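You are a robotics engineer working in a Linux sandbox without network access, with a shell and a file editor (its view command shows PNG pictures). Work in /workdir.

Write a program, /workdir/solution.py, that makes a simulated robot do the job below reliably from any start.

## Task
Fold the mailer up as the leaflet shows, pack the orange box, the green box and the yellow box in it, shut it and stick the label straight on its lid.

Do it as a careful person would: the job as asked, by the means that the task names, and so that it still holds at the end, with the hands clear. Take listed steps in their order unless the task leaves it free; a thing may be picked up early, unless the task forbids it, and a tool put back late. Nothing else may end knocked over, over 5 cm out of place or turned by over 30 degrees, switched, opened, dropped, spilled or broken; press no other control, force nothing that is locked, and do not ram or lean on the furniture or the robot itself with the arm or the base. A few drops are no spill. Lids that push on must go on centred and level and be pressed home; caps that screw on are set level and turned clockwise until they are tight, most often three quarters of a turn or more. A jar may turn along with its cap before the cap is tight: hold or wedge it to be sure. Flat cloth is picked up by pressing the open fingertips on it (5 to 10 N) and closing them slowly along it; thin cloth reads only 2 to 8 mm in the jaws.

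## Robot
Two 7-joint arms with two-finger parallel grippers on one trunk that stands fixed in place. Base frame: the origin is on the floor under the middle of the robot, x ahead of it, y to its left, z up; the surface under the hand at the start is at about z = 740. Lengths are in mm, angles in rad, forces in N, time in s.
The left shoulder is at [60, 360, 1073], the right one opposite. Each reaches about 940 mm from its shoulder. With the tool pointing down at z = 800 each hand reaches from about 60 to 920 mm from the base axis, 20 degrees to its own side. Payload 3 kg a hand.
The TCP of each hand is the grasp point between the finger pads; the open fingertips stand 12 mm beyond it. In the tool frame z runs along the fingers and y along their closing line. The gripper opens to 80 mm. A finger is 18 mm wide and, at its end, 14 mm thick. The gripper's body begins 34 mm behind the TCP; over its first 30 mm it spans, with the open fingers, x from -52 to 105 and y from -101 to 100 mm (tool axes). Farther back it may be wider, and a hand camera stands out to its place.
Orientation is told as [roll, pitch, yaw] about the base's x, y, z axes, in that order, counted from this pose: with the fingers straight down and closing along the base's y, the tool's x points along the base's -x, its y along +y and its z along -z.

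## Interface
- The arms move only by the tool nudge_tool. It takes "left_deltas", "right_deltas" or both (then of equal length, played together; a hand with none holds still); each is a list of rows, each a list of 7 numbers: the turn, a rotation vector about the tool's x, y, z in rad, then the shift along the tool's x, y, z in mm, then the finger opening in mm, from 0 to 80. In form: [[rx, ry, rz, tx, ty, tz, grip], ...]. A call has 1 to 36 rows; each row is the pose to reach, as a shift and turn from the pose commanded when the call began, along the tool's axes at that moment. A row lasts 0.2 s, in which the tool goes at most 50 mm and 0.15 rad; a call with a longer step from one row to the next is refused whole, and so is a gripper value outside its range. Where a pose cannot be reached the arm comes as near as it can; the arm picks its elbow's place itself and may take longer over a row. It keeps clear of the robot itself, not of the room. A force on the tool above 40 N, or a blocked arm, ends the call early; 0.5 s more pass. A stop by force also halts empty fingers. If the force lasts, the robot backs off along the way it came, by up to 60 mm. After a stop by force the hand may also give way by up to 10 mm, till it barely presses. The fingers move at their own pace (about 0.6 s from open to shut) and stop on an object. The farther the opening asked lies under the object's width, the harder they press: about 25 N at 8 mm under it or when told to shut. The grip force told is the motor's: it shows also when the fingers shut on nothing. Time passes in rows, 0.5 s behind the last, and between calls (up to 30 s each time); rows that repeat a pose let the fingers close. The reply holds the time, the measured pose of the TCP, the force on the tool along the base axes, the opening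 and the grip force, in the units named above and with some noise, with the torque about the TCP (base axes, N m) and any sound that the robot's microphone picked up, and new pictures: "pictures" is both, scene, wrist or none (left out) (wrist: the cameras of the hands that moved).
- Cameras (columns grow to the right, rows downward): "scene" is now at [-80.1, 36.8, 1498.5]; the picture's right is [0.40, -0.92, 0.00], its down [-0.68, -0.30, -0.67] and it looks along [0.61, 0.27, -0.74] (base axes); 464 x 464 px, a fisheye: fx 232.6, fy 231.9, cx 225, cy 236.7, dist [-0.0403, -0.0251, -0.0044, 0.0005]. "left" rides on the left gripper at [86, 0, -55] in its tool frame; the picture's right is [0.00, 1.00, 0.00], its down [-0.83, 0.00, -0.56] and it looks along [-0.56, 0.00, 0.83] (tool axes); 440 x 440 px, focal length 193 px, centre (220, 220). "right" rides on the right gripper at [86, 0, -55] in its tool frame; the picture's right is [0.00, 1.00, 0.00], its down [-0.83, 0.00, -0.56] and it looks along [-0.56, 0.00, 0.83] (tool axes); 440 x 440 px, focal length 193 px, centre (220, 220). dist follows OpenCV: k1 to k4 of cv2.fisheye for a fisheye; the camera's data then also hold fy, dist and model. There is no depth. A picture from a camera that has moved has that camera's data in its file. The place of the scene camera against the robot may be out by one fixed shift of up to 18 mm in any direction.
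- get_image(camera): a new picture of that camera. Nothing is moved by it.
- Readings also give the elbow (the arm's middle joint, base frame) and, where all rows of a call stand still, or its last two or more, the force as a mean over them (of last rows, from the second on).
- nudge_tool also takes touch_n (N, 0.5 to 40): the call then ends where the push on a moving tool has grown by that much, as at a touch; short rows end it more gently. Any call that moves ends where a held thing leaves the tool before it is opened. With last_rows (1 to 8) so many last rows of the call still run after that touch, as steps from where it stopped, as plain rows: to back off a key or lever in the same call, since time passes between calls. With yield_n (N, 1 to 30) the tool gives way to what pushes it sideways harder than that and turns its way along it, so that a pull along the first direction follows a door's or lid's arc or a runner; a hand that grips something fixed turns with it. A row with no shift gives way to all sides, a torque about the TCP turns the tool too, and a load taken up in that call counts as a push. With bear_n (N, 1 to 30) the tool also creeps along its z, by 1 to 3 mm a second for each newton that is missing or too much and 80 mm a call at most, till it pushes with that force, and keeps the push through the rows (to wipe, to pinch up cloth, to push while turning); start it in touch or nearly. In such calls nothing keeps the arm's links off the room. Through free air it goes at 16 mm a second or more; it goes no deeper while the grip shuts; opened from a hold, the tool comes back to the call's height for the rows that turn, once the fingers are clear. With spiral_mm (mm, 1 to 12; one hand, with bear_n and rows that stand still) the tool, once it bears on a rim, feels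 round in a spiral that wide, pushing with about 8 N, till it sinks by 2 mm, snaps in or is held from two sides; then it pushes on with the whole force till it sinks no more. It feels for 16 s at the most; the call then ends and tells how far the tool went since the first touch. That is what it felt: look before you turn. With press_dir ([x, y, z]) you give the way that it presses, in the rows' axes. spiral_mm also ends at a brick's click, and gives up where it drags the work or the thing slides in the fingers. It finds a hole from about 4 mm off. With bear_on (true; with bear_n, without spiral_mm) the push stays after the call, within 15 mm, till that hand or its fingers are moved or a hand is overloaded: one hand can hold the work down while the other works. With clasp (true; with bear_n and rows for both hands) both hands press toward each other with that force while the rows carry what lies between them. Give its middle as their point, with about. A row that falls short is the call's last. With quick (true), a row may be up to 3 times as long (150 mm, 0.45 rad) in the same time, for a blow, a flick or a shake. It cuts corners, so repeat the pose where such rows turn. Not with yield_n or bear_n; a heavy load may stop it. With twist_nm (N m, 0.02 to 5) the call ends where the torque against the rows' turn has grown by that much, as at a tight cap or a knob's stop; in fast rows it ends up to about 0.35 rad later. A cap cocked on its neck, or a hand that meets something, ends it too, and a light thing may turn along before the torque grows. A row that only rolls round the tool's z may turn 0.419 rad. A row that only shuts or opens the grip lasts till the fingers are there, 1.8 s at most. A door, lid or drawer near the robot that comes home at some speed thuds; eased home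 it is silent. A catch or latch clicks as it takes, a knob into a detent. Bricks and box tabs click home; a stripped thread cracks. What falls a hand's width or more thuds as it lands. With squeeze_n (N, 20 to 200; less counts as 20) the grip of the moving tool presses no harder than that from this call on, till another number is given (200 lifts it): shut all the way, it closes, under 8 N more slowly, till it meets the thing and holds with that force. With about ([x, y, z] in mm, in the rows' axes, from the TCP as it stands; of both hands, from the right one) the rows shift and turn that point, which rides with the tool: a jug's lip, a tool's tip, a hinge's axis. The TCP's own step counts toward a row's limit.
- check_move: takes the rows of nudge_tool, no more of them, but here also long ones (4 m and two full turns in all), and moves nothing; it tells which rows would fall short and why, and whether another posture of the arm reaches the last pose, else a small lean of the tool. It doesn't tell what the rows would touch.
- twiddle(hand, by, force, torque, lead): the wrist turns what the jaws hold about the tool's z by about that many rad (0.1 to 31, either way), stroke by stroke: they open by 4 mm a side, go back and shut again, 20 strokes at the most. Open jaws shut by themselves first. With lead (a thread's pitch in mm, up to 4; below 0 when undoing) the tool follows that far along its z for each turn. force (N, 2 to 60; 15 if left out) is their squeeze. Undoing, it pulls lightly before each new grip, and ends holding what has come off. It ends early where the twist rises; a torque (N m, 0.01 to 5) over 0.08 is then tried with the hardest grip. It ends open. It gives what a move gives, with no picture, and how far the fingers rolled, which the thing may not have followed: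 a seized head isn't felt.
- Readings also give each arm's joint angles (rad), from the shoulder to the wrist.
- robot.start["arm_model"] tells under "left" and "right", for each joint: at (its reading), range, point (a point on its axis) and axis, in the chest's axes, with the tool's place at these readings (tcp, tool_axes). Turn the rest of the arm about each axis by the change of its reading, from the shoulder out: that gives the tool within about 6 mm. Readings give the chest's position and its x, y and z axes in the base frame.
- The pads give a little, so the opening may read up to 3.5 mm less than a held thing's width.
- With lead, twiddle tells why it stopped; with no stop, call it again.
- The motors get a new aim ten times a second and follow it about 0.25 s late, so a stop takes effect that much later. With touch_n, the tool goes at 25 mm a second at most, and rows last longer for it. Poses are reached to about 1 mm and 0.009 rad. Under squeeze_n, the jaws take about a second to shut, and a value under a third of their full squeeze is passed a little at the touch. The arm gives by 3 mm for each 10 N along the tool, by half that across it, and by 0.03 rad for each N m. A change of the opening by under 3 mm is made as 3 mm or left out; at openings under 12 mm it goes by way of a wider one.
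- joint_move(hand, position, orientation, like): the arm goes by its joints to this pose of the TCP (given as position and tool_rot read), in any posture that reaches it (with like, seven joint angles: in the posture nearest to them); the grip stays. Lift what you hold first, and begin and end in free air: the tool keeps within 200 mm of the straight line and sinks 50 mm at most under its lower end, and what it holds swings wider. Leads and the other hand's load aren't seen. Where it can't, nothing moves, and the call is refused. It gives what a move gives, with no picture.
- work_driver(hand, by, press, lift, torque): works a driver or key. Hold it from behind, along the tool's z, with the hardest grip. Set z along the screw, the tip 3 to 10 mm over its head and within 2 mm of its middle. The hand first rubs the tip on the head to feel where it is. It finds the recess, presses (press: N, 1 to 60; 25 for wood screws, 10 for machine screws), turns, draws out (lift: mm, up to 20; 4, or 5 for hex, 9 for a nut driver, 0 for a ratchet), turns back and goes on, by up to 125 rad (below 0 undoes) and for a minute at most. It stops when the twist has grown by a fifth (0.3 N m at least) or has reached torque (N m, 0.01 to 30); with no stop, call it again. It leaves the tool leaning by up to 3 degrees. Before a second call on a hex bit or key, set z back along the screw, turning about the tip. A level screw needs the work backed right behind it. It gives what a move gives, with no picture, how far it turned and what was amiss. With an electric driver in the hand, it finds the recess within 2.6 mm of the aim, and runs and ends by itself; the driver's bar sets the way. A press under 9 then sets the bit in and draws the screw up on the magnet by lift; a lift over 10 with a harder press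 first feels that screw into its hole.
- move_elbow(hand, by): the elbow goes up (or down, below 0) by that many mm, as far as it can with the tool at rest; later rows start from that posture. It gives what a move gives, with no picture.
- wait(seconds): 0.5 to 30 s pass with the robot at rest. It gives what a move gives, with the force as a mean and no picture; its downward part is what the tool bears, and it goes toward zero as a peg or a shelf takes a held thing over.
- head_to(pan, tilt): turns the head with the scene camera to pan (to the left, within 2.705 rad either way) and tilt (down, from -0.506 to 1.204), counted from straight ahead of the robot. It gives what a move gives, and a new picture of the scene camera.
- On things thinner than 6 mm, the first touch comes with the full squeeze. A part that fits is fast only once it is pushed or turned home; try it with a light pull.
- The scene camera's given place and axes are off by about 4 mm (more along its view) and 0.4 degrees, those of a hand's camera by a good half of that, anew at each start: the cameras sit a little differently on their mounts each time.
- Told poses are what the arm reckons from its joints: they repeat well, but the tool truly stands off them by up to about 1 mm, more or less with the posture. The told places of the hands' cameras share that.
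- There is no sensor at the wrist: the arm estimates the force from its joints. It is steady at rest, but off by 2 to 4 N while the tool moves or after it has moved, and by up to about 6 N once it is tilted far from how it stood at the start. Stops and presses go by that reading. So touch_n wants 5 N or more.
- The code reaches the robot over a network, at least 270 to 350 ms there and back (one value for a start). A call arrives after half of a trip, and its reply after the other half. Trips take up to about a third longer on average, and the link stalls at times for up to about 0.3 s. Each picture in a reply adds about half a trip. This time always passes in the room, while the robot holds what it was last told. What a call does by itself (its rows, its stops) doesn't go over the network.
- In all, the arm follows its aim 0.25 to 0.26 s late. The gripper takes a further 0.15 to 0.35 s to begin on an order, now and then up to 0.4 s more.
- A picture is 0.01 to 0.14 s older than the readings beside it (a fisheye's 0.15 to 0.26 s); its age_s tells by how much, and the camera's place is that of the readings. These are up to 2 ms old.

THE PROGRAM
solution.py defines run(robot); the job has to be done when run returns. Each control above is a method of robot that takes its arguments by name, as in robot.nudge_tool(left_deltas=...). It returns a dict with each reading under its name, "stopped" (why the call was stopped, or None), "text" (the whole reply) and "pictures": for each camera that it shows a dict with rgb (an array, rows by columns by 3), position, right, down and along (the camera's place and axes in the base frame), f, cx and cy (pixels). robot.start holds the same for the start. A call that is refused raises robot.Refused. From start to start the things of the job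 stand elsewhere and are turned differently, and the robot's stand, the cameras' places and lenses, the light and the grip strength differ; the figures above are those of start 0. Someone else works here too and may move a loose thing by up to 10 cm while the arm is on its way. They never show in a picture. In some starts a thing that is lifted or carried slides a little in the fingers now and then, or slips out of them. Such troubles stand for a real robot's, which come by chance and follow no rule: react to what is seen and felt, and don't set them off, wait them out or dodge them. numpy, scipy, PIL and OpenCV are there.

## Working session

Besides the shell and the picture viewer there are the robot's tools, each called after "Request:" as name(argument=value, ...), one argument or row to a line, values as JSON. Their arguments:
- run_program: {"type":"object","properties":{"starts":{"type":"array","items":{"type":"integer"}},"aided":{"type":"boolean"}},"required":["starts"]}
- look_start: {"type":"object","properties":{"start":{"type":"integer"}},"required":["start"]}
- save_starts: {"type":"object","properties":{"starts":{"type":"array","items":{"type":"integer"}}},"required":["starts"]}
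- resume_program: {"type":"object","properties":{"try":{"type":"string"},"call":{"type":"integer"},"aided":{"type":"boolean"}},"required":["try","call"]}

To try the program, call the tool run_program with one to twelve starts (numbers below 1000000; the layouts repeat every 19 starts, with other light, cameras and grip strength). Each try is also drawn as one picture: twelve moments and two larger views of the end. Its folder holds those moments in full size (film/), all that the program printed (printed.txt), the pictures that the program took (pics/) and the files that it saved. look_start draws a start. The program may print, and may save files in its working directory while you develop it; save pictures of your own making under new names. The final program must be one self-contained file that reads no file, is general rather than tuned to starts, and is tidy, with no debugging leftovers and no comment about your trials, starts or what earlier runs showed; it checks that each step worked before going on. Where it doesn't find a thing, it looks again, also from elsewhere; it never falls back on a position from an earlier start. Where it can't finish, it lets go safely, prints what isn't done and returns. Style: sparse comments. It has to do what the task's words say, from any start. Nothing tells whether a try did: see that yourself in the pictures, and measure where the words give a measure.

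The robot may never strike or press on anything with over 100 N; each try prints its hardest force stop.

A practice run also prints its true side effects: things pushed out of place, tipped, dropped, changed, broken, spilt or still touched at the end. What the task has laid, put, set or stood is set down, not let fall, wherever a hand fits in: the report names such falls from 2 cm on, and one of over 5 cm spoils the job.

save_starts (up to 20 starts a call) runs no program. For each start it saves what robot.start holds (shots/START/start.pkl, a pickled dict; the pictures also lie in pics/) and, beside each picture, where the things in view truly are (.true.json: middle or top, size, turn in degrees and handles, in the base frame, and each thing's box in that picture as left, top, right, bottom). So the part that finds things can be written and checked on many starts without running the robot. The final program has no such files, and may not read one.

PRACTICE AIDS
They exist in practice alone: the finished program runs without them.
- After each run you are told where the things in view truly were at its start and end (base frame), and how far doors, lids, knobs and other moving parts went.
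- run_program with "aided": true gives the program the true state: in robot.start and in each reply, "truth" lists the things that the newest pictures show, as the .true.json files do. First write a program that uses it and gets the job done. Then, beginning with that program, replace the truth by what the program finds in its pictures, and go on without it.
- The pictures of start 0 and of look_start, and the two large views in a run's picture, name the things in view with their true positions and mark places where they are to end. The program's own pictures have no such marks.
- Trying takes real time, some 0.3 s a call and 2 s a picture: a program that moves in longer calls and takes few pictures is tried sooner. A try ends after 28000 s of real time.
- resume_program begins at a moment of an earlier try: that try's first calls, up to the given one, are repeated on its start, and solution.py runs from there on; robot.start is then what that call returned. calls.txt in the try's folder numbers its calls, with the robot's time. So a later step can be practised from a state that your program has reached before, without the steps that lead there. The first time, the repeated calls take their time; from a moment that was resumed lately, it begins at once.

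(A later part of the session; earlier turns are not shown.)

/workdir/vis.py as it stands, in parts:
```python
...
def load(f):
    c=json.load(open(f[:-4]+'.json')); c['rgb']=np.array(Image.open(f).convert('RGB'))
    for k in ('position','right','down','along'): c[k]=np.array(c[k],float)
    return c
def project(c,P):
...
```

Request:
run_program(
  starts=[0,2,5,6,8,9,11,17],
  aided=true,
)

```text
start 0: the program ran to its end; ended at 15 s after 4 calls; force stops 0; side effects: none; picture: runs/058_start0/film.png
truly, at the start (base frame, mm): mailer middle [523.0, 65.0, 741.0], turned -95.0 degrees; orange box middle [584.0, -273.0, 756.0], turned -84.0 degrees; mailer inside top [527.0, 64.0, 743.0], turned -95.0 degrees; green box middle [668.0, -269.0, 756.0], turned -91.0 degrees; yellow box middle [752.0, -264.0, 756.0], turned -85.0 degrees; label middle [661.0, 444.0, 815.0], turned -91.0 degrees; mailer left back ear middle [629.0, 179.0, 741.0], turned to 0.0 degrees (shut 90.0, open 0.0); mailer left outer wall middle [534.0, 199.0, 741.0], turned to 0.0 degrees (shut 90.0, open 0.0); mailer left wall top middle [537.0, 239.0, 741.0], turned to 0.0 degrees (shut 90.0, open 0.0); mailer left inner wall middle [540.0, 278.0, 741.0], turned to 0.0 degrees (shut 90.0, open 0.0); mailer left lid wing middle [726.0, 163.0, 741.0], turned to 0.0 degrees (shut 90.0, open 0.0); mailer right inner wall middle [506.0, -149.0, 741.0], turned to 0.0 degrees (shut 90.0, open 0.0); mailer back wall middle [621.0, 57.0, 741.0], turned to -0.0 degrees (shut 90.0, open 0.0); service kit board middle [669.0, -268.0, 744.0], turned -87.0 degrees; mailer left front ear middle [437.0, 195.0, 741.0], turned to -0.0 degrees (shut 90.0, open 0.0); mailer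 right wall top middle [509.0, -110.0, 741.0], turned to 0.0 degrees (shut 90.0, open 0.0)
truly, at the end (base frame, mm): mailer middle [523.0, 65.0, 741.0], turned -95.0 degrees; orange box middle [584.0, -273.0, 756.0], turned -84.0 degrees; mailer inside top [527.0, 64.0, 743.0], turned -95.0 degrees; green box middle [668.0, -269.0, 756.0], turned -91.0 degrees; yellow box middle [752.0, -264.0, 756.0], turned -85.0 degrees; label middle [661.0, 444.0, 815.0], turned -91.0 degrees; mailer left inner wall middle [540.0, 278.0, 741.0], turned to 0.0 degrees (shut 90.0, open 0.0); mailer left wall top middle [537.0, 239.0, 741.0], turned to 0.0 degrees (shut 90.0, open 0.0); mailer right back ear middle [610.0, -65.0, 741.0], turned to 0.0 degrees (shut 90.0, open 0.0); mailer right wall top middle [509.0, -110.0, 741.0], turned to 0.0 degrees (shut 90.0, open 0.0); mailer left outer wall middle [534.0, 199.0, 741.0], turned to 0.0 degrees (shut 90.0, open 0.0); mailer right inner wall middle [506.0, -149.0, 741.0], turned to 0.0 degrees (shut 90.0, open 0.0); mailer right outer wall middle [512.0, -70.0, 741.0], turned to 0.0 degrees (shut 90.0, open 0.0); mailer left back ear middle [629.0, 179.0, 741.0], turned to 0.0 degrees (shut 90.0, open 0.0); mailer right lid wing middle [708.0, -65.0, 741.0], turned to 0.0 degrees (shut 90.0, open 0.0); mailer left front ear middle [437.0, 195.0, 741.0], turned to -0.0 degrees (shut 90.0, open 0.0)
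truly, parts that move: mailer left back ear turns from 90 (shut) to 0 (open) degrees: 0 at the start, 0 to 0 on the way, 0 at the end; mailer left outer wall turns from 90 (shut) to 0 (open) degrees: 0 at the start, 0 to 0 on the way, 0 at the end; mailer left wall top turns from 90 (shut) to 0 (open) degrees: 0 at the start, 0 to 0 on the way, 0 at the end; mailer left inner wall turns from 90 (shut) to 0 (open) degrees: 0 at the start, 0 to 0 on the way, 0 at the end; mailer left lid wing turns from 90 (shut) to 0 (open) degrees: 0 at the start, 0 to 0 on the way, 0 at the end; mailer right inner wall turns from 90 (shut) to 0 (open) degrees: 0 at the start, 0 to 0 on the way, 0 at the end; mailer back wall turns from 90 (shut) to 0 (open) degrees: -0 at the start, -0 to -0 on the way, -0 at the end; mailer left front ear turns from 90 (shut) to 0 (open) degrees: -0 at the start, -0 to -0 on the way, -0 at the end

start 2: the program ran to its end; ended at 14 s after 4 calls; force stops 0; side effects: none; picture: runs/058_start2/film.png
truly, at the start (base frame, mm): mailer middle [455.0, -37.0, 741.0], turned -91.0 degrees; orange box middle [673.0, -384.0, 756.0], turned 88.0 degrees; mailer inside top [459.0, -37.0, 743.0], turned -91.0 degrees; green box middle [590.0, -376.0, 756.0], turned 81.0 degrees; yellow box middle [506.0, -368.0, 756.0], turned 87.0 degrees; label middle [618.0, 248.0, 815.0], turned -61.0 degrees; mailer right inner wall middle [452.0, -251.0, 741.0], turned to 0.0 degrees (shut 90.0, open 0.0); mailer right wall top middle [453.0, -212.0, 741.0], turned to 0.0 degrees (shut 90.0, open 0.0); mailer right outer wall middle [453.0, -172.0, 741.0], turned to 0.0 degrees (shut 90.0, open 0.0); service kit board middle [589.0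, -376.0, 744.0], turned 85.0 degrees; mailer right back ear middle [550.0, -161.0, 741.0], turned to 0.0 degrees (shut 90.0, open 0.0); mailer left front ear middle [360.0, 87.0, 741.0], turned to -0.0 degrees (shut 90.0, open 0.0); mailer left outer wall middle [457.0, 98.0, 741.0], turned to 0.0 degrees (shut 90.0, open 0.0); mailer right front ear middle [357.0, -159.0, 741.0], turned to 0.0 degrees (shut 90.0, open 0.0); mailer front wall middle [357.0, -36.0, 741.0], turned to 0.0 degrees (shut 90.0, open 0.0); mailer left wall top middle [458.0, 138.0, 741.0], turned to 0.0 degrees (shut 90.0, open 0.0)
truly, at the end (base frame, mm): mailer middle [455.0, -37.0, 741.0], turned -91.0 degrees; orange box middle [673.0, -384.0, 756.0], turned 88.0 degrees; mailer inside top [459.0, -37.0, 743.0], turned -91.0 degrees; green box middle [590.0, -376.0, 756.0], turned 81.0 degrees; yellow box middle [506.0, -368.0, 756.0], turned 87.0 degrees; label middle [618.0, 248.0, 815.0], turned -61.0 degrees; mailer left wall top middle [458.0, 138.0, 741.0], turned to 0.0 degrees (shut 90.0, open 0.0); mailer left inner wall middle [458.0, 177.0, 741.0], turned to 0.0 degrees (shut 90.0, open 0.0); mailer right wall top middle [453.0, -212.0, 741.0], turned to 0.0 degrees (shut 90.0, open 0.0); mailer right inner wall middle [452.0, -251.0, 741.0], turned to 0.0 degrees (shut 90.0, open 0.0); mailer right back ear middle [550.0, -161.0, 741.0], turned to 0.0 degrees (shut 90.0, open 0.0); mailer left back ear middle [554.0, 84.0, 741.0], turned to 0.0 degrees (shut 90.0, open 0.0); mailer left outer wall middle [457.0, 98.0, 741.0], turned to 0.0 degrees (shut 90.0, open 0.0); mailer right outer wall middle [453.0, -172.0, 741.0], turned to 0.0 degrees (shut 90.0, open 0.0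); label feeder middle [641.0, 260.0, 777.0], turned -61.0 degrees; mailer right lid wing middle [648.0, -154.0, 741.0], turned to 0.0 degrees (shut 90.0, open 0.0)
truly, parts that move: mailer right inner wall turns from 90 (shut) to 0 (open) degrees: 0 at the start, 0 to 0 on the way, 0 at the end; mailer right wall top turns from 90 (shut) to 0 (open) degrees: 0 at the start, 0 to 0 on the way, 0 at the end; mailer right outer wall turns from 90 (shut) to 0 (open) degrees: 0 at the start, 0 to 0 on the way, 0 at the end; mailer right back ear turns from 90 (shut) to 0 (open) degrees: 0 at the start, 0 to 0 on the way, 0 at the end; mailer left front ear turns from 90 (shut) to 0 (open) degrees: -0 at the start, -0 to -0 on the way, -0 at the end; mailer left outer wall turns from 90 (shut) to 0 (open) degrees: 0 at the start, 0 to 0 on the way, 0 at the end; mailer right front ear turns from 90 (shut) to 0 (open) degrees: 0 at the start, 0 to 0 on the way, 0 at the end; mailer front wall turns from 90 (shut) to 0 (open) degrees: 0 at the start, 0 to 0 on the way, 0 at the end

start 5: the program ran to its end; ended at 14 s after 4 calls; force stops 0; side effects: none; picture: runs/058_start5/film.png
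truly, at the start (base frame, mm): mailer middle [454.0, 56.0, 741.0], turned -129.0 degrees; orange box middle [655.0, -367.0, 756.0], turned 61.0 degrees; mailer inside top [458.0, 53.0, 743.0], turned -129.0 degrees; green box middle [584.0, -322.0, 756.0], turned 54.0 degrees; yellow box middle [512.0, -278.0, 756.0], turned 60.0 degrees; label middle [552.0, 417.0, 815.0], turned -109.0 degrees; mailer right lid wing middle [533.0, -156.0, 741.0], turned to 0.0 degrees (shut 90.0, open 0.0); mailer right back ear middle [452.0, -100.0, 741.0], turned to 0.0 degrees (shut 90.0, open 0.0); mailer left wall top middle [565.0, 192.0, 741.0], turned to 0.0 degrees (shut 90.0, open 0.0); mailer left outer wall middle [540.0, 161.0, 741.0], turned to 0.0 degrees (shut 90.0, open 0.0); mailer left back ear middle [607.0, 90.0, 741.0], turned to 0.0 degrees (shut 90.0, open 0.0); mailer left inner wall middle [589.0, 222.0, 741.0], turned to 0.0 degrees (shut 90.0, open 0.0); service kit board middle [583.0, -322.0, 744.0], turned 58.0 degrees; mailer right inner wall middle [319.0, -110.0, 741.0], turned to 0.0 degrees (shut 90.0, open 0.0); mailer right wall top middle [344.0, -80.0, 741.0], turned to 0.0 degrees (shut 90.0, open 0.0); mailer left front ear middle [457.0, 212.0, 741.0], turned to -0.0 degrees (shut 90.0, open 0.0)
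truly, at the end (base frame, mm): mailer middle [454.0, 56.0, 741.0], turned -129.0 degrees; orange box middle [655.0, -367.0, 756.0], turned 61.0 degrees; mailer inside top [458.0, 53.0, 743.0], turned -129.0 degrees; green box middle [584.0, -322.0, 756.0], turned 54.0 degrees; yellow box middle [512.0, -278.0, 756.0], turned 60.0 degrees; label middle [552.0, 417.0, 815.0], turned -109.0 degrees; mailer right lid wing middle [533.0, -156.0, 741.0], turned to 0.0 degrees (shut 90.0, open 0.0); mailer left front ear middle [457.0, 212.0, 741.0], turned to -0.0 degrees (shut 90.0, open 0.0); mailer right back ear middle [452.0, -100.0, 741.0], turned to 0.0 degrees (shut 90.0, open 0.0); mailer left wall top middle [565.0, 192.0, 741.0], turned to 0.0 degrees (shut 90.0, open 0.0); mailer left inner wall middle [589.0, 222.0, 741.0], turned to 0.0 degrees (shut 90.0, open 0.0); mailer left outer wall middle [540.0, 161.0, 741.0], turned to 0.0 degrees (shut 90.0, open 0.0); mailer lid middle [605.0, -67.0, 741.0], turned to -0.0 degrees (shut 90.0, open 0.0); label feeder middle [577.0, 408.0, 777.0], turned -109.0 degrees; mailer back wall middle [531.0, -6.0, 741.0], turned to -0.0 degrees (shut 90.0, open 0.0); mailer tuck flap middle [677.0, -125.0, 741.0], turned to -0.0 degrees (shut 90.0, open 0.0)
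truly, parts that move: mailer right lid wing turns from 90 (shut) to 0 (open) degrees: 0 at the start, 0 to 0 on the way, 0 at the end; mailer right back ear turns from 90 (shut) to 0 (open) degrees: 0 at the start, 0 to 0 on the way, 0 at the end; mailer left wall top turns from 90 (shut) to 0 (open) degrees: 0 at the start, 0 to 0 on the way, 0 at the end; mailer left outer wall turns from 90 (shut) to 0 (open) degrees: 0 at the start, 0 to 0 on the way, 0 at the end; mailer left back ear turns from 90 (shut) to 0 (open) degrees: 0 at the start, 0 to 0 on the way, 0 at the end; mailer left inner wall turns from 90 (shut) to 0 (open) degrees: 0 at the start, 0 to 0 on the way, 0 at the end; mailer right inner wall turns from 90 (shut) to 0 (open) degrees: 0 at the start, 0 to 0 on the way, 0 at the end; mailer right wall top turns from 90 (shut) to 0 (open) degrees: 0 at the start, 0 to 0 on the way, 0 at the end

start 6: the program ran to its end; ended at 15 s after 4 calls; force stops 0; side effects: none; picture: runs/058_start6/film.png
truly, at the start (base frame, mm): mailer middle [523.0, 58.0, 741.0], turned -118.0 degrees; orange box middle [451.0, -262.0, 756.0], turned -98.0 degrees; mailer inside top [527.0, 57.0, 743.0], turned -118.0 degrees; green box middle [533.0, -278.0, 756.0], turned -105.0 degrees; yellow box middle [616.0, -293.0, 756.0], turned -99.0 degrees; label middle [588.0, 479.0, 815.0], turned -79.0 degrees; service kit board middle [534.0, -278.0, 744.0], turned -101.0 degrees; mailer right lid wing middle [643.0, -133.0, 741.0], turned to 0.0 degrees (shut 90.0, open 0.0); mailer right back ear middle [552.0, -95.0, 741.0], turned to 0.0 degrees (shut 90.0, open 0.0); mailer right inner wall middle [424.0, -131.0, 741.0], turned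 to 0.0 degrees (shut 90.0, open 0.0); mailer left front ear middle [494.0, 212.0, 741.0], turned to -0.0 degrees (shut 90.0, open 0.0); mailer left wall top middle [604.0, 213.0, 741.0], turned to 0.0 degrees (shut 90.0, open 0.0); mailer left outer wall middle [586.0, 178.0, 741.0], turned to 0.0 degrees (shut 90.0, open 0.0); mailer right wall top middle [442.0, -97.0, 741.0], turned to 0.0 degrees (shut 90.0, open 0.0); mailer left inner wall middle [622.0, 248.0, 741.0], turned to 0.0 degrees (shut 90.0, open 0.0); mailer right outer wall middle [461.0, -61.0, 741.0], turned to 0.0 degrees (shut 90.0, open 0.0)
truly, at the end (base frame, mm): mailer middle [523.0, 58.0, 741.0], turned -118.0 degrees; orange box middle [451.0, -262.0, 756.0], turned -98.0 degrees; mailer inside top [527.0, 57.0, 743.0], turned -118.0 degrees; green box middle [533.0, -278.0, 756.0], turned -105.0 degrees; yellow box middle [616.0, -293.0, 756.0], turned -99.0 degrees; label middle [588.0, 479.0, 815.0], turned -79.0 degrees; mailer left inner wall middle [622.0, 248.0, 741.0], turned to 0.0 degrees (shut 90.0, open 0.0); mailer left wall top middle [604.0, 213.0, 741.0], turned to 0.0 degrees (shut 90.0, open 0.0); mailer right back ear middle [552.0, -95.0, 741.0], turned to 0.0 degrees (shut 90.0, open 0.0); mailer right lid wing middle [643.0, -133.0, 741.0], turned to 0.0 degrees (shut 90.0, open 0.0); mailer left outer wall middle [586.0, 178.0, 741.0], turned to 0.0 degrees (shut 90.0, open 0.0); mailer left front ear middle [494.0, 212.0, 741.0], turned to -0.0 degrees (shut 90.0, open 0.0); mailer right outer wall middle [461.0, -61.0, 741.0], turned to 0.0 degrees (shut 90.0, open 0.0); mailer right wall top middle [442.0, -97.0, 741.0], turned to 0.0 degrees (shut 90.0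, open 0.0); mailer back wall middle [610.0, 13.0, 741.0], turned to -0.0 degrees (shut 90.0, open 0.0); mailer left back ear middle [666.0, 122.0, 741.0], turned to 0.0 degrees (shut 90.0, open 0.0)
truly, parts that move: mailer right lid wing turns from 90 (shut) to 0 (open) degrees: 0 at the start, 0 to 0 on the way, 0 at the end; mailer right back ear turns from 90 (shut) to 0 (open) degrees: 0 at the start, 0 to 0 on the way, 0 at the end; mailer right inner wall turns from 90 (shut) to 0 (open) degrees: 0 at the start, 0 to 0 on the way, 0 at the end; mailer left front ear turns from 90 (shut) to 0 (open) degrees: -0 at the start, -0 to -0 on the way, -0 at the end; mailer left wall top turns from 90 (shut) to 0 (open) degrees: 0 at the start, 0 to 0 on the way, 0 at the end; mailer left outer wall turns from 90 (shut) to 0 (open) degrees: 0 at the start, 0 to 0 on the way, 0 at the end; mailer right wall top turns from 90 (shut) to 0 (open) degrees: 0 at the start, 0 to 0 on the way, 0 at the end; mailer left inner wall turns from 90 (shut) to 0 (open) degrees: 0 at the start, 0 to 0 on the way, 0 at the end

start 8: the program ran to its end; ended at 14 s after 4 calls; force stops 0; side effects: none; picture: runs/058_start8/film.png
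truly, at the start (base frame, mm): mailer middle [518.0, -83.0, 741.0], turned -77.0 degrees; orange box middle [575.0, -469.0, 756.0], turned -56.0 degrees; mailer inside top [521.0, -82.0, 743.0], turned -77.0 degrees; green box middle [647.0, -426.0, 756.0], turned -63.0 degrees; yellow box middle [720.0, -383.0, 756.0], turned -57.0 degrees; label middle [647.0, 320.0, 815.0], turned -73.0 degrees; mailer right front ear middle [450.0, -224.0, 741.0], turned to -0.0 degrees (shut 90.0, open 0.0); mailer right inner wall middle [564.0, -292.0, 741.0], turned to 0.0 degrees (shut 90.0, open 0.0); mailer right wall top middle [556.0, -254.0, 741.0], turned to 0.0 degrees (shut 90.0, open 0.0); mailer right outer wall middle [547.0, -215.0, 741.0], turned to 0.0 degrees (shut 90.0, open 0.0); mailer left front ear middle [397.0, 16.0, 741.0], turned to -0.0 degrees (shut 90.0, open 0.0); mailer left outer wall middle [488.0, 49.0, 741.0], turned to 0.0 degrees (shut 90.0, open 0.0); mailer left wall top middle [480.0, 88.0, 741.0], turned to 0.0 degrees (shut 90.0, open 0.0); mailer left inner wall middle [471.0, 126.0, 741.0], turned to 0.0 degrees (shut 90.0, open 0.0); service kit board middle [648.0, -426.0, 744.0], turned -59.0 degrees; mailer front wall middle [422.0, -104.0, 741.0], turned to 0.0 degrees (shut 90.0, open 0.0)
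truly, at the end (base frame, mm): mailer middle [518.0, -83.0, 741.0], turned -77.0 degrees; orange box middle [575.0, -469.0, 756.0], turned -56.0 degrees; mailer inside top [521.0, -82.0, 743.0], turned -77.0 degrees; green box middle [647.0, -426.0, 756.0], turned -63.0 degrees; yellow box middle [720.0, -383.0, 756.0], turned -57.0 degrees; label middle [647.0, 320.0, 815.0], turned -73.0 degrees; mailer right inner wall middle [564.0, -292.0, 741.0], turned to 0.0 degrees (shut 90.0, open 0.0); mailer right wall top middle [556.0, -254.0, 741.0], turned to 0.0 degrees (shut 90.0, open 0.0); mailer left back ear middle [585.0, 58.0, 741.0], turned to 0.0 degrees (shut 90.0, open 0.0); mailer right outer wall middle [547.0, -215.0, 741.0], turned to 0.0 degrees (shut 90.0, open 0.0); mailer left wall top middle [480.0, 88.0, 741.0], turned to 0.0 degrees (shut 90.0, open 0.0); mailer left outer wall middle [488.0, 49.0, 741.0], turned to 0.0 degrees (shut 90.0, open 0.0); mailer right back ear middle [639.0, -182.0, 741.0], turned to 0.0 degrees (shut 90.0, open 0.0); mailer left inner wall middle [471.0, 126.0, 741.0], turned to 0.0 degrees (shut 90.0, open 0.0); mailer left lid wing middle [683.0, 71.0, 741.0], turned to 0.0 degrees (shut 90.0, open 0.0); mailer right front ear middle [450.0, -224.0, 741.0], turned to -0.0 degrees (shut 90.0, open 0.0)
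truly, parts that move: mailer right front ear turns from 90 (shut) to 0 (open) degrees: -0 at the start, -0 to -0 on the way, -0 at the end; mailer right inner wall turns from 90 (shut) to 0 (open) degrees: 0 at the start, 0 to 0 on the way, 0 at the end; mailer right wall top turns from 90 (shut) to 0 (open) degrees: 0 at the start, 0 to 0 on the way, 0 at the end; mailer right outer wall turns from 90 (shut) to 0 (open) degrees: 0 at the start, 0 to 0 on the way, 0 at the end; mailer left front ear turns from 90 (shut) to 0 (open) degrees: -0 at the start, -0 to -0 on the way, -0 at the end; mailer left outer wall turns from 90 (shut) to 0 (open) degrees: 0 at the start, 0 to 0 on the way, 0 at the end; mailer left wall top turns from 90 (shut) to 0 (open) degrees: 0 at the start, 0 to 0 on the way, 0 at the end; mailer left inner wall turns from 90 (shut) to 0 (open) degrees: 0 at the start, 0 to 0 on the way, 0 at the end

start 9: the program ran to its end; ended at 14 s after 4 calls; force stops 0; side effects: none; picture: runs/058_start9/film.png
truly, at the start (base frame, mm): mailer middle [379.0, -63.0, 741.0], turned -89.0 degrees; orange box middle [602.0, -343.0, 756.0], turned 115.0 degrees; mailer inside top [383.0, -63.0, 743.0], turned -89.0 degrees; green box middle [524.0, -374.0, 756.0], turned 108.0 degrees; yellow box middle [446.0, -405.0, 756.0], turned 114.0 degrees; label middle [501.0, 381.0, 815.0], turned -83.0 degrees; service kit board middle [523.0, -375.0, 744.0], turned 112.0 degrees; mailer left back ear middle [473.0, 62.0, 741.0], turned to 0.0 degrees (shut 90.0, open 0.0); mailer left lid wing middle [571.0, 56.0, 741.0], turned to 0.0 degrees (shut 90.0, open 0.0); mailer back wall middle [477.0, -61.0, 741.0], turned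 to -0.0 degrees (shut 90.0, open 0.0); mailer left outer wall middle [376.0, 72.0, 741.0], turned to 0.0 degrees (shut 90.0, open 0.0); mailer left wall top middle [376.0, 112.0, 741.0], turned to 0.0 degrees (shut 90.0, open 0.0); mailer lid middle [574.0, -59.0, 741.0], turned to -0.0 degrees (shut 90.0, open 0.0); mailer left inner wall middle [375.0, 151.0, 741.0], turned to 0.0 degrees (shut 90.0, open 0.0); mailer right inner wall middle [383.0, -277.0, 741.0], turned to 0.0 degrees (shut 90.0, open 0.0); mailer right lid wing middle [576.0, -173.0, 741.0], turned to 0.0 degrees (shut 90.0, open 0.0)
truly, at the end (base frame, mm): mailer middle [379.0, -63.0, 741.0], turned -89.0 degrees; orange box middle [602.0, -343.0, 756.0], turned 115.0 degrees; mailer inside top [383.0, -63.0, 743.0], turned -89.0 degrees; green box middle [524.0, -374.0, 756.0], turned 108.0 degrees; yellow box middle [446.0, -405.0, 756.0], turned 114.0 degrees; label middle [501.0, 381.0, 815.0], turned -83.0 degrees; mailer right wall top middle [383.0, -238.0, 741.0], turned to 0.0 degrees (shut 90.0, open 0.0); mailer right inner wall middle [383.0, -277.0, 741.0], turned to 0.0 degrees (shut 90.0, open 0.0); mailer left wall top middle [376.0, 112.0, 741.0], turned to 0.0 degrees (shut 90.0, open 0.0); mailer left inner wall middle [375.0, 151.0, 741.0], turned to 0.0 degrees (shut 90.0, open 0.0); mailer left back ear middle [473.0, 62.0, 741.0], turned to 0.0 degrees (shut 90.0, open 0.0); mailer right outer wall middle [382.0, -198.0, 741.0], turned to 0.0 degrees (shut 90.0, open 0.0); mailer right back ear middle [478.0, -183.0, 741.0], turned to 0.0 degrees (shut 90.0, open 0.0); mailer left outer wall middle [376.0, 72.0, 741.0], turned to 0.0 degrees (shut 90.0, open 0.0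); service kit board middle [523.0, -375.0, 744.0], turned 112.0 degrees; mailer left lid wing middle [571.0, 56.0, 741.0], turned to 0.0 degrees (shut 90.0, open 0.0)
truly, parts that move: mailer left back ear turns from 90 (shut) to 0 (open) degrees: 0 at the start, 0 to 0 on the way, 0 at the end; mailer left lid wing turns from 90 (shut) to 0 (open) degrees: 0 at the start, 0 to 0 on the way, 0 at the end; mailer back wall turns from 90 (shut) to 0 (open) degrees: -0 at the start, -0 to -0 on the way, -0 at the end; mailer left outer wall turns from 90 (shut) to 0 (open) degrees: 0 at the start, 0 to 0 on the way, 0 at the end; mailer left wall top turns from 90 (shut) to 0 (open) degrees: 0 at the start, 0 to 0 on the way, 0 at the end; mailer lid turns from 90 (shut) to 0 (open) degrees: -0 at the start, -0 to -0 on the way, -0 at the end; mailer left inner wall turns from 90 (shut) to 0 (open) degrees: 0 at the start, 0 to 0 on the way, 0 at the end; mailer right inner wall turns from 90 (shut) to 0 (open) degrees: 0 at the start, 0 to 0 on the way, 0 at the end

start 11: the program ran to its end; ended at 14 s after 4 calls; force stops 0; side effects: none; picture: runs/058_start11/film.png
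truly, at the start (base frame, mm): mailer middle [569.0, -43.0, 741.0], turned -61.0 degrees; orange box middle [620.0, -495.0, 756.0], turned 28.0 degrees; mailer inside top [572.0, -41.0, 743.0], turned -61.0 degrees; green box middle [584.0, -419.0, 756.0], turned 21.0 degrees; yellow box middle [548.0, -343.0, 756.0], turned 27.0 degrees; label middle [652.0, 325.0, 815.0], turned -71.0 degrees; service kit board middle [583.0, -418.0, 744.0], turned 25.0 degrees; mailer left back ear middle [593.0, 112.0, 741.0], turned to 0.0 degrees (shut 90.0, open 0.0); mailer left lid wing middle [682.0, 152.0, 741.0], turned to 0.0 degrees (shut 90.0, open 0.0); mailer back wall middle [654.0, 5.0, 741.0], turned to -0.0 degrees (shut 90.0, open 0.0); mailer left outer wall middle [502.0, 75.0, 741.0], turned to 0.0 degrees (shut 90.0, open 0.0); mailer right front ear middle [545.0, -197.0, 741.0], turned to -0.0 degrees (shut 90.0, open 0.0); mailer lid middle [738.0, 53.0, 741.0], turned to 0.0 degrees (shut 90.0, open 0.0); mailer left wall top middle [483.0, 110.0, 741.0], turned to 0.0 degrees (shut 90.0, open 0.0); mailer left inner wall middle [464.0, 144.0, 741.0], turned to 0.0 degrees (shut 90.0, open 0.0); mailer right inner wall middle [674.0, -229.0, 741.0], turned to 0.0 degrees (shut 90.0, open 0.0)
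truly, at the end (base frame, mm): mailer middle [569.0, -43.0, 741.0], turned -61.0 degrees; orange box middle [620.0, -495.0, 756.0], turned 28.0 degrees; mailer inside top [572.0, -41.0, 743.0], turned -61.0 degrees; green box middle [584.0, -419.0, 756.0], turned 21.0 degrees; yellow box middle [548.0, -343.0, 756.0], turned 27.0 degrees; label middle [652.0, 325.0, 815.0], turned -71.0 degrees; mailer right inner wall middle [674.0, -229.0, 741.0], turned to 0.0 degrees (shut 90.0, open 0.0); mailer right wall top middle [654.0, -195.0, 741.0], turned to 0.0 degrees (shut 90.0, open 0.0); mailer left back ear middle [593.0, 112.0, 741.0], turned to 0.0 degrees (shut 90.0, open 0.0); mailer left lid wing middle [682.0, 152.0, 741.0], turned to 0.0 degrees (shut 90.0, open 0.0); mailer right outer wall middle [635.0, -160.0, 741.0], turned to 0.0 degrees (shut 90.0, open 0.0); mailer right front ear middle [545.0, -197.0, 741.0], turned to -0.0 degrees (shut 90.0, open 0.0); mailer back wall middle [654.0, 5.0, 741.0], turned to -0.0 degrees (shut 90.0, open 0.0); mailer lid middle [738.0, 53.0, 741.0], turned to 0.0 degrees (shut 90.0, open 0.0); mailer left outer wall middle [502.0, 75.0, 741.0], turned to 0.0 degrees (shut 90.0, open 0.0); label feeder middle [676.0, 333.0, 777.0], turned -71.0 degrees
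truly, parts that move: mailer left back ear turns from 90 (shut) to 0 (open) degrees: 0 at the start, 0 to 0 on the way, 0 at the end; mailer left lid wing turns from 90 (shut) to 0 (open) degrees: 0 at the start, 0 to 0 on the way, 0 at the end; mailer back wall turns from 90 (shut) to 0 (open) degrees: -0 at the start, -0 to -0 on the way, -0 at the end; mailer left outer wall turns from 90 (shut) to 0 (open) degrees: 0 at the start, 0 to 0 on the way, 0 at the end; mailer right front ear turns from 90 (shut) to 0 (open) degrees: -0 at the start, -0 to -0 on the way, -0 at the end; mailer lid turns from 90 (shut) to 0 (open) degrees: 0 at the start, 0 to 0 on the way, 0 at the end; mailer left wall top turns from 90 (shut) to 0 (open) degrees: 0 at the start, 0 to 0 on the way, 0 at the end; mailer left inner wall turns from 90 (shut) to 0 (open) degrees: 0 at the start, 0 to 0 on the way, 0 at the end

start 17: the program ran to its end; ended at 17 s after 4 calls; force stops 0; side effects: none; picture: runs/058_start17/film.png
truly, at the start (base frame, mm): mailer middle [444.0, 102.0, 741.0], turned -114.0 degrees; orange box middle [624.0, -317.0, 756.0], turned 86.0 degrees; mailer inside top [448.0, 100.0, 743.0], turned -114.0 degrees; green box middle [540.0, -308.0, 756.0], turned 79.0 degrees; yellow box middle [457.0, -298.0, 756.0], turned 85.0 degrees; label middle [558.0, 428.0, 815.0], turned -85.0 degrees; mailer left inner wall middle [531.0, 298.0, 741.0], turned to 0.0 degrees (shut 90.0, open 0.0); mailer left back ear middle [582.0, 175.0, 741.0], turned to 0.0 degrees (shut 90.0, open 0.0); label feeder middle [584.0, 431.0, 777.0], turned -85.0 degrees; mailer left wall top middle [515.0, 262.0, 741.0], turned to 0.0 degrees (shut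 90.0, open 0.0); mailer left outer wall middle [499.0, 225.0, 741.0], turned to 0.0 degrees (shut 90.0, open 0.0); service kit board middle [539.0, -308.0, 744.0], turned 83.0 degrees; mailer left lid wing middle [668.0, 128.0, 741.0], turned to 0.0 degrees (shut 90.0, open 0.0); mailer left front ear middle [405.0, 253.0, 741.0], turned to -0.0 degrees (shut 90.0, open 0.0); mailer back wall middle [534.0, 62.0, 741.0], turned to -0.0 degrees (shut 90.0, open 0.0); mailer lid middle [622.0, 23.0, 741.0], turned to -0.0 degrees (shut 90.0, open 0.0)
truly, at the end (base frame, mm): mailer middle [444.0, 102.0, 741.0], turned -114.0 degrees; orange box middle [624.0, -317.0, 756.0], turned 86.0 degrees; mailer inside top [448.0, 100.0, 743.0], turned -114.0 degrees; green box middle [540.0, -308.0, 756.0], turned 79.0 degrees; yellow box middle [457.0, -298.0, 756.0], turned 85.0 degrees; label middle [558.0, 428.0, 815.0], turned -85.0 degrees; mailer left inner wall middle [531.0, 298.0, 741.0], turned to 0.0 degrees (shut 90.0, open 0.0); mailer left wall top middle [515.0, 262.0, 741.0], turned to 0.0 degrees (shut 90.0, open 0.0); mailer right back ear middle [483.0, -49.0, 741.0], turned to 0.0 degrees (shut 90.0, open 0.0); mailer left outer wall middle [499.0, 225.0, 741.0], turned to 0.0 degrees (shut 90.0, open 0.0); mailer right lid wing middle [576.0, -81.0, 741.0], turned to 0.0 degrees (shut 90.0, open 0.0); label feeder middle [584.0, 431.0, 777.0], turned -85.0 degrees; mailer left front ear middle [405.0, 253.0, 741.0], turned to -0.0 degrees (shut 90.0, open 0.0); mailer right outer wall middle [390.0, -22.0, 741.0], turned to 0.0 degrees (shut 90.0, open 0.0); mailer right wall top middle [373.0, -58.0, 741.0], turned to 0.0 degrees (shut 90.0, open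 0.0); mailer left back ear middle [582.0, 175.0, 741.0], turned to 0.0 degrees (shut 90.0, open 0.0)
truly, parts that move: mailer left inner wall turns from 90 (shut) to 0 (open) degrees: 0 at the start, 0 to 0 on the way, 0 at the end; mailer left back ear turns from 90 (shut) to 0 (open) degrees: 0 at the start, 0 to 0 on the way, 0 at the end; mailer left wall top turns from 90 (shut) to 0 (open) degrees: 0 at the start, 0 to 0 on the way, 0 at the end; mailer left outer wall turns from 90 (shut) to 0 (open) degrees: 0 at the start, 0 to 0 on the way, 0 at the end; mailer left lid wing turns from 90 (shut) to 0 (open) degrees: 0 at the start, 0 to 0 on the way, 0 at the end; mailer left front ear turns from 90 (shut) to 0 (open) degrees: -0 at the start, -0 to -0 on the way, -0 at the end; mailer back wall turns from 90 (shut) to 0 (open) degrees: -0 at the start, -0 to -0 on the way, -0 at the end; mailer lid turns from 90 (shut) to 0 (open) degrees: -0 at the start, -0 to -0 on the way, -0 at the end
```

```bash
cd /workdir && cat > dl.py <<'E'
import pickle, numpy as np, cv2
from PIL import Image
def looks(run): return pickle.load(open(f'/workdir/runs/{run}/looks.pkl','rb'))
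def sheet(ims, cols, size=None, f='v/a.png'):
    size = size or max(i.shape[1] for i in ims)
    ims=[np.dstack([i]*3) if i.ndim==2 else i for i in ims]
    ims=[cv2.resize(i,(size,int(size*i.shape[0]/i.shape[1])),interpolation=cv2.INTER_AREA if size<i.shape[1] else cv2.INTER_CUBIC) for i in ims]
    h=max(i.shape[0] for i in ims); M=np.zeros((h*((len(ims)+cols-1)//cols),cols*size,3),np.uint8)
    for k,i in enumerate(ims): M[k//cols*h:k//cols*h+i.shape[0],k%cols*size:k%cols*size+size]=i
    Image.fromarray(M).save('/workdir/'+f)
E
python3 -c "
from dl import *
ims=[]
for s in (5,):
    D=looks(f'058_start{s}')
    for d in D:
        for c,p in d['pics'].items(): ims.append(np.array(p['rgb']))
    print({k:(v if k!='rgb' else (type(v),v.dtype)) for k,v in D[2]['pics']['scene'].items()}, {k:v for k,v in D[2]['pics']['left'].items() if k!='rgb'})
sheet(ims[1:],4,440)
"
```

```text
{'position': array([-7.650e+01,  1.000e-01,  1.493e+03]), 'right': array([ 4.e-04, -1.e+00,  0.e+00]), 'down': array([-7.83e-01, -3.00e-04, -6.22e-01]), 'along': array([ 6.22e-01,  3.00e-04, -7.83e-01]), 'f': 232.6, 'cx': 225.0, 'cy': 236.7, 'fy': 231.9, 'dist': array([-0.0403, -0.0251, -0.0044,  0.0005]), 'model': 'fisheye', 'age_s': 0.234, 'rgb': (<class 'numpy.ndarray'>, dtype('uint8'))} {'position': array([ 474.4,  354.8, 1038.6]), 'right': array([ 1.    , -0.0012,  0.0017]), 'down': array([-0.002 , -0.6935,  0.7205]), 'along': array([ 3.000e-04, -7.205e-01, -6.935e-01]), 'f': 193.2, 'cx': 220.0, 'cy': 220.0, 'age_s': 0.036}
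```

View /workdir/v/a.png

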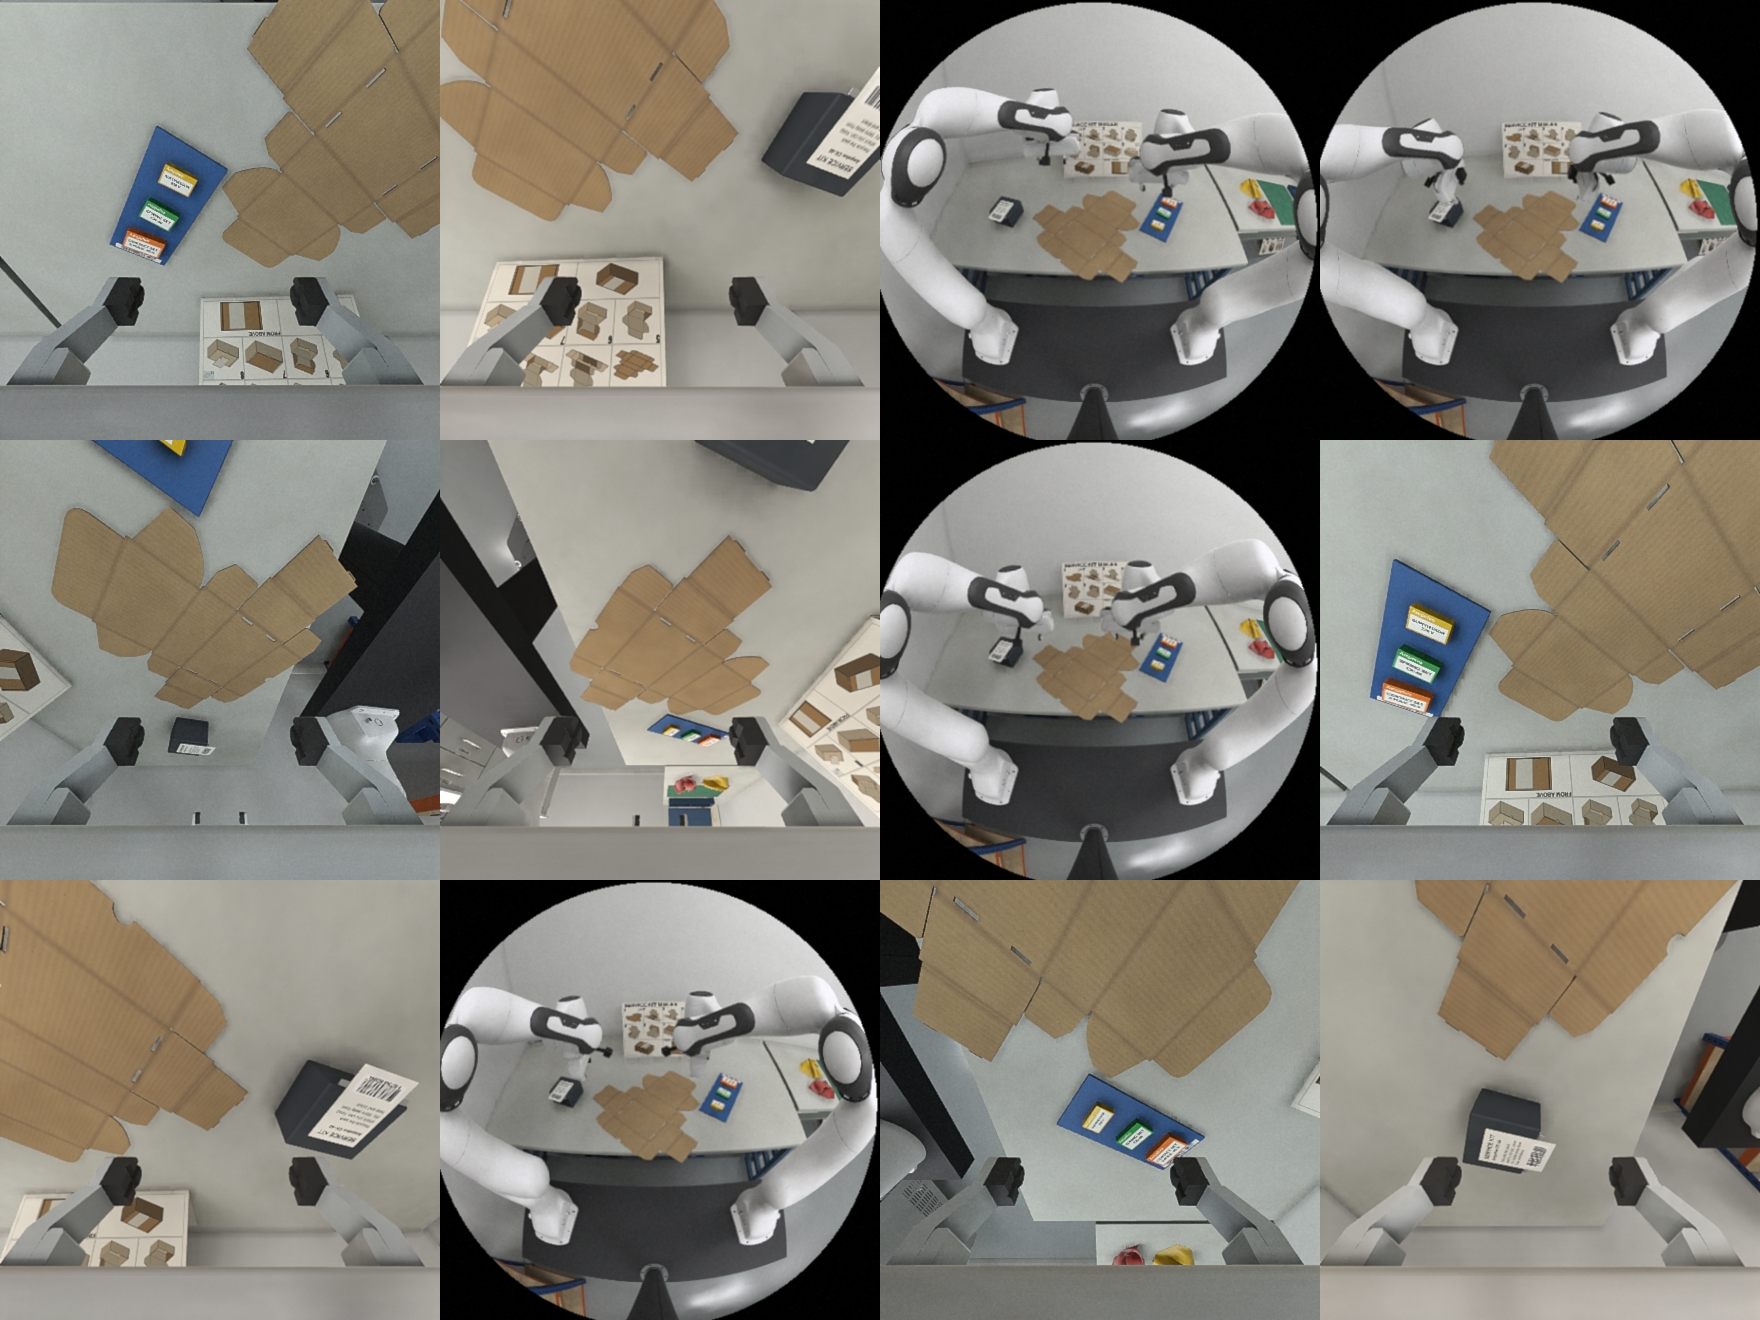

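```bash
cd /workdir && cat > st.py <<'E'
from dl import *
from vis import project
import glob
np.set_printoptions(precision=2,suppress=True,linewidth=200)
def white(rgb):
    f=cv2.blur(rgb,(3,3)).astype(np.float32)+2; a=np.log(f[...,0]/f[...,1]); b=np.log(f[...,2]/f[...,1]); ok=(f[...,1]>90)&(f[...,1]<245)
    H,ea,eb=np.histogram2d(a[ok],b[ok],60,[[-.3,.3]]*2); H=cv2.GaussianBlur(H,(0,0),1.5); i,j=np.unravel_index(H.argmax(),H.shape); return ea[i]+.005,eb[j]+.005
for s in (0,2,5,6,8,9,11,17):
    D=looks(f'058_start{s}'); T={t['name']:t for d in D for t in d['truth']}
    for cam in ('scene','left','right'):
        W=[white(d['pics'][cam]['rgb']) for d in D if cam in d['pics']]
        c=D[4]['pics'][cam]; f=c['rgb'].astype(np.float32)+2; w=np.median(W,0)
        def at(name,dx,dy,z):
            t=T[name]; y=np.radians(t['yaw']); p=np.array(t['centre'][:2])+dx*np.array([np.cos(y),np.sin(y)])+dy*np.array([-np.sin(y),np.cos(y)])
            u,v=project(c,[*p,z]).astype(int)
            if not(1<u<438 and 1<v<438): return None
            q=f[v-1:v+2,u-1:u+2].mean((0,1)); return np.array([np.log(q[0]/q[1])-w[0],np.log(q[2]/q[1])-w[1],q[1]/100])
        k=-1 if cam=='right' else 1
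        print(s,cam[0],w,np.ptp(W,axis=0),'brown',at('mailer',-k*140,0,743),'table',at('mailer',-k*215,110,740),'blue',at('service kit board',52,40,748) if cam!='left' else '')
E
python3 st.py; python3 -c "
from dl import *
from vis import *
ims=[]
for n in (172,173,174,182,183,191,192,193):
    c=load(f'runs/052_start0/pics/{n}_right.png'); ims.append(c['rgb'])
sheet(ims,4,440)
"
```

```text
0 s [-0.01  0.01] [0. 0.] brown [ 0.18 -0.28  0.94] table [-0.   -0.03  1.29] blue [-0.1   0.15  1.19]
0 l [-0.02 -0.02] [0.   0.01] brown [ 0.19 -0.26  0.97] table [-0.   -0.    1.32] blue 
0 r [-0.08  0.03] [0.   0.01] brown [ 0.17 -0.24  1.15] table [ 0.   -0.    1.51] blue [-0.4   0.45  0.8 ]
2 s [-0.01 -0.03] [0. 0.] brown [ 0.18 -0.28  1.06] table [-0.01 -0.04  1.3 ] blue [-0.26  0.3   0.97]
2 l [-0.03 -0.03] [0.01 0.01] brown [ 0.19 -0.27  1.05] table [ 0.   -0.02  1.36] blue 
2 r [-0.02 -0.06] [0. 0.] brown [ 0.16 -0.24  1.43] table [-0.   -0.01  1.94] blue [-0.31  0.39  1.12]
5 s [ 0.01 -0.01] [0.   0.01] brown [ 0.18 -0.29  1.04] table [-0.   -0.03  1.44] blue [-0.17  0.2   1.  ]
5 l [ 0.02 -0.06] [0.   0.01] brown [ 0.18 -0.26  1.21] table [ 0.01 -0.    1.63] blue 
5 r [-0.03 -0.03] [0.   0.01] brown [ 0.15 -0.26  1.28] table [-0.    0.    1.62] blue [-0.37  0.44  0.86]
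6 s [ 0.02 -0.06] [0.   0.01] brown [ 0.2  -0.28  0.94] table [ 0.01 -0.05  1.26] blue [-0.51  0.35  0.77]
6 l [ 0.06 -0.09] [0.   0.01] brown [ 0.18 -0.26  1.09] table [ 0.   -0.01  1.42] blue 
6 r [-0.01 -0.09] [0.01 0.  ] brown [ 0.18 -0.25  1.26] table [0.01 0.   1.73] blue [-0.31  0.39  0.97]
8 s [ 0.04 -0.02] [0. 0.] brown [ 0.19 -0.27  1.17] table [ 0.   -0.03  1.52] blue [-0.58  0.01  1.22]
8 l [-0.01  0.02] [0. 0.] brown [ 0.17 -0.25  1.39] table [-0.   -0.01  1.78] blue 
8 r [ 0.02 -0.03] [0. 0.] brown [ 0.16 -0.24  1.22] table [-0.01 -0.01  1.61] blue [-0.41  0.44  0.88]
9 s [-0.04 -0.01] [0. 0.] brown [ 0.18 -0.28  1.1 ] table [-0.   -0.03  1.46] blue [-0.43  0.43  0.84]
9 l [ 0.01 -0.03] [0. 0.] brown [ 0.18 -0.26  1.11] table [-0.   -0.    1.51] blue 
9 r [-0.04 -0.02] [0.   0.01] brown [ 0.17 -0.25  1.18] table [ 0.   -0.01  1.62] blue [-0.33  0.42  0.92]
11 s [-0.02  0.02] [0.   0.01] brown [ 0.18 -0.26  1.24] table [-0.   -0.02  1.62] blue [-0.43  0.45  0.91]
11 l [-0.01  0.01] [0.   0.01] brown [ 0.18 -0.26  1.39] table [ 0.01 -0.    1.82] blue 
11 r [ 0.02 -0.03] [0.   0.01] brown [ 0.16 -0.24  1.34] table [-0.   -0.01  1.65] blue [-0.31  0.4   1.06]
17 s [0.02 0.03] [0. 0.] brown [ 0.17 -0.26  1.09] table [-0.   -0.03  1.53] blue [-0.01 -0.    1.78]
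17 l [-0.01  0.01] [0.   0.01] brown [ 0.19 -0.26  1.02] table [0.01 0.   1.49] blue 
17 r [-0.03  0.03] [0.01 0.  ] brown [ 0.19 -0.24  1.24] table [0.   0.   1.74] blue [-0.31  0.4   1.04]
```

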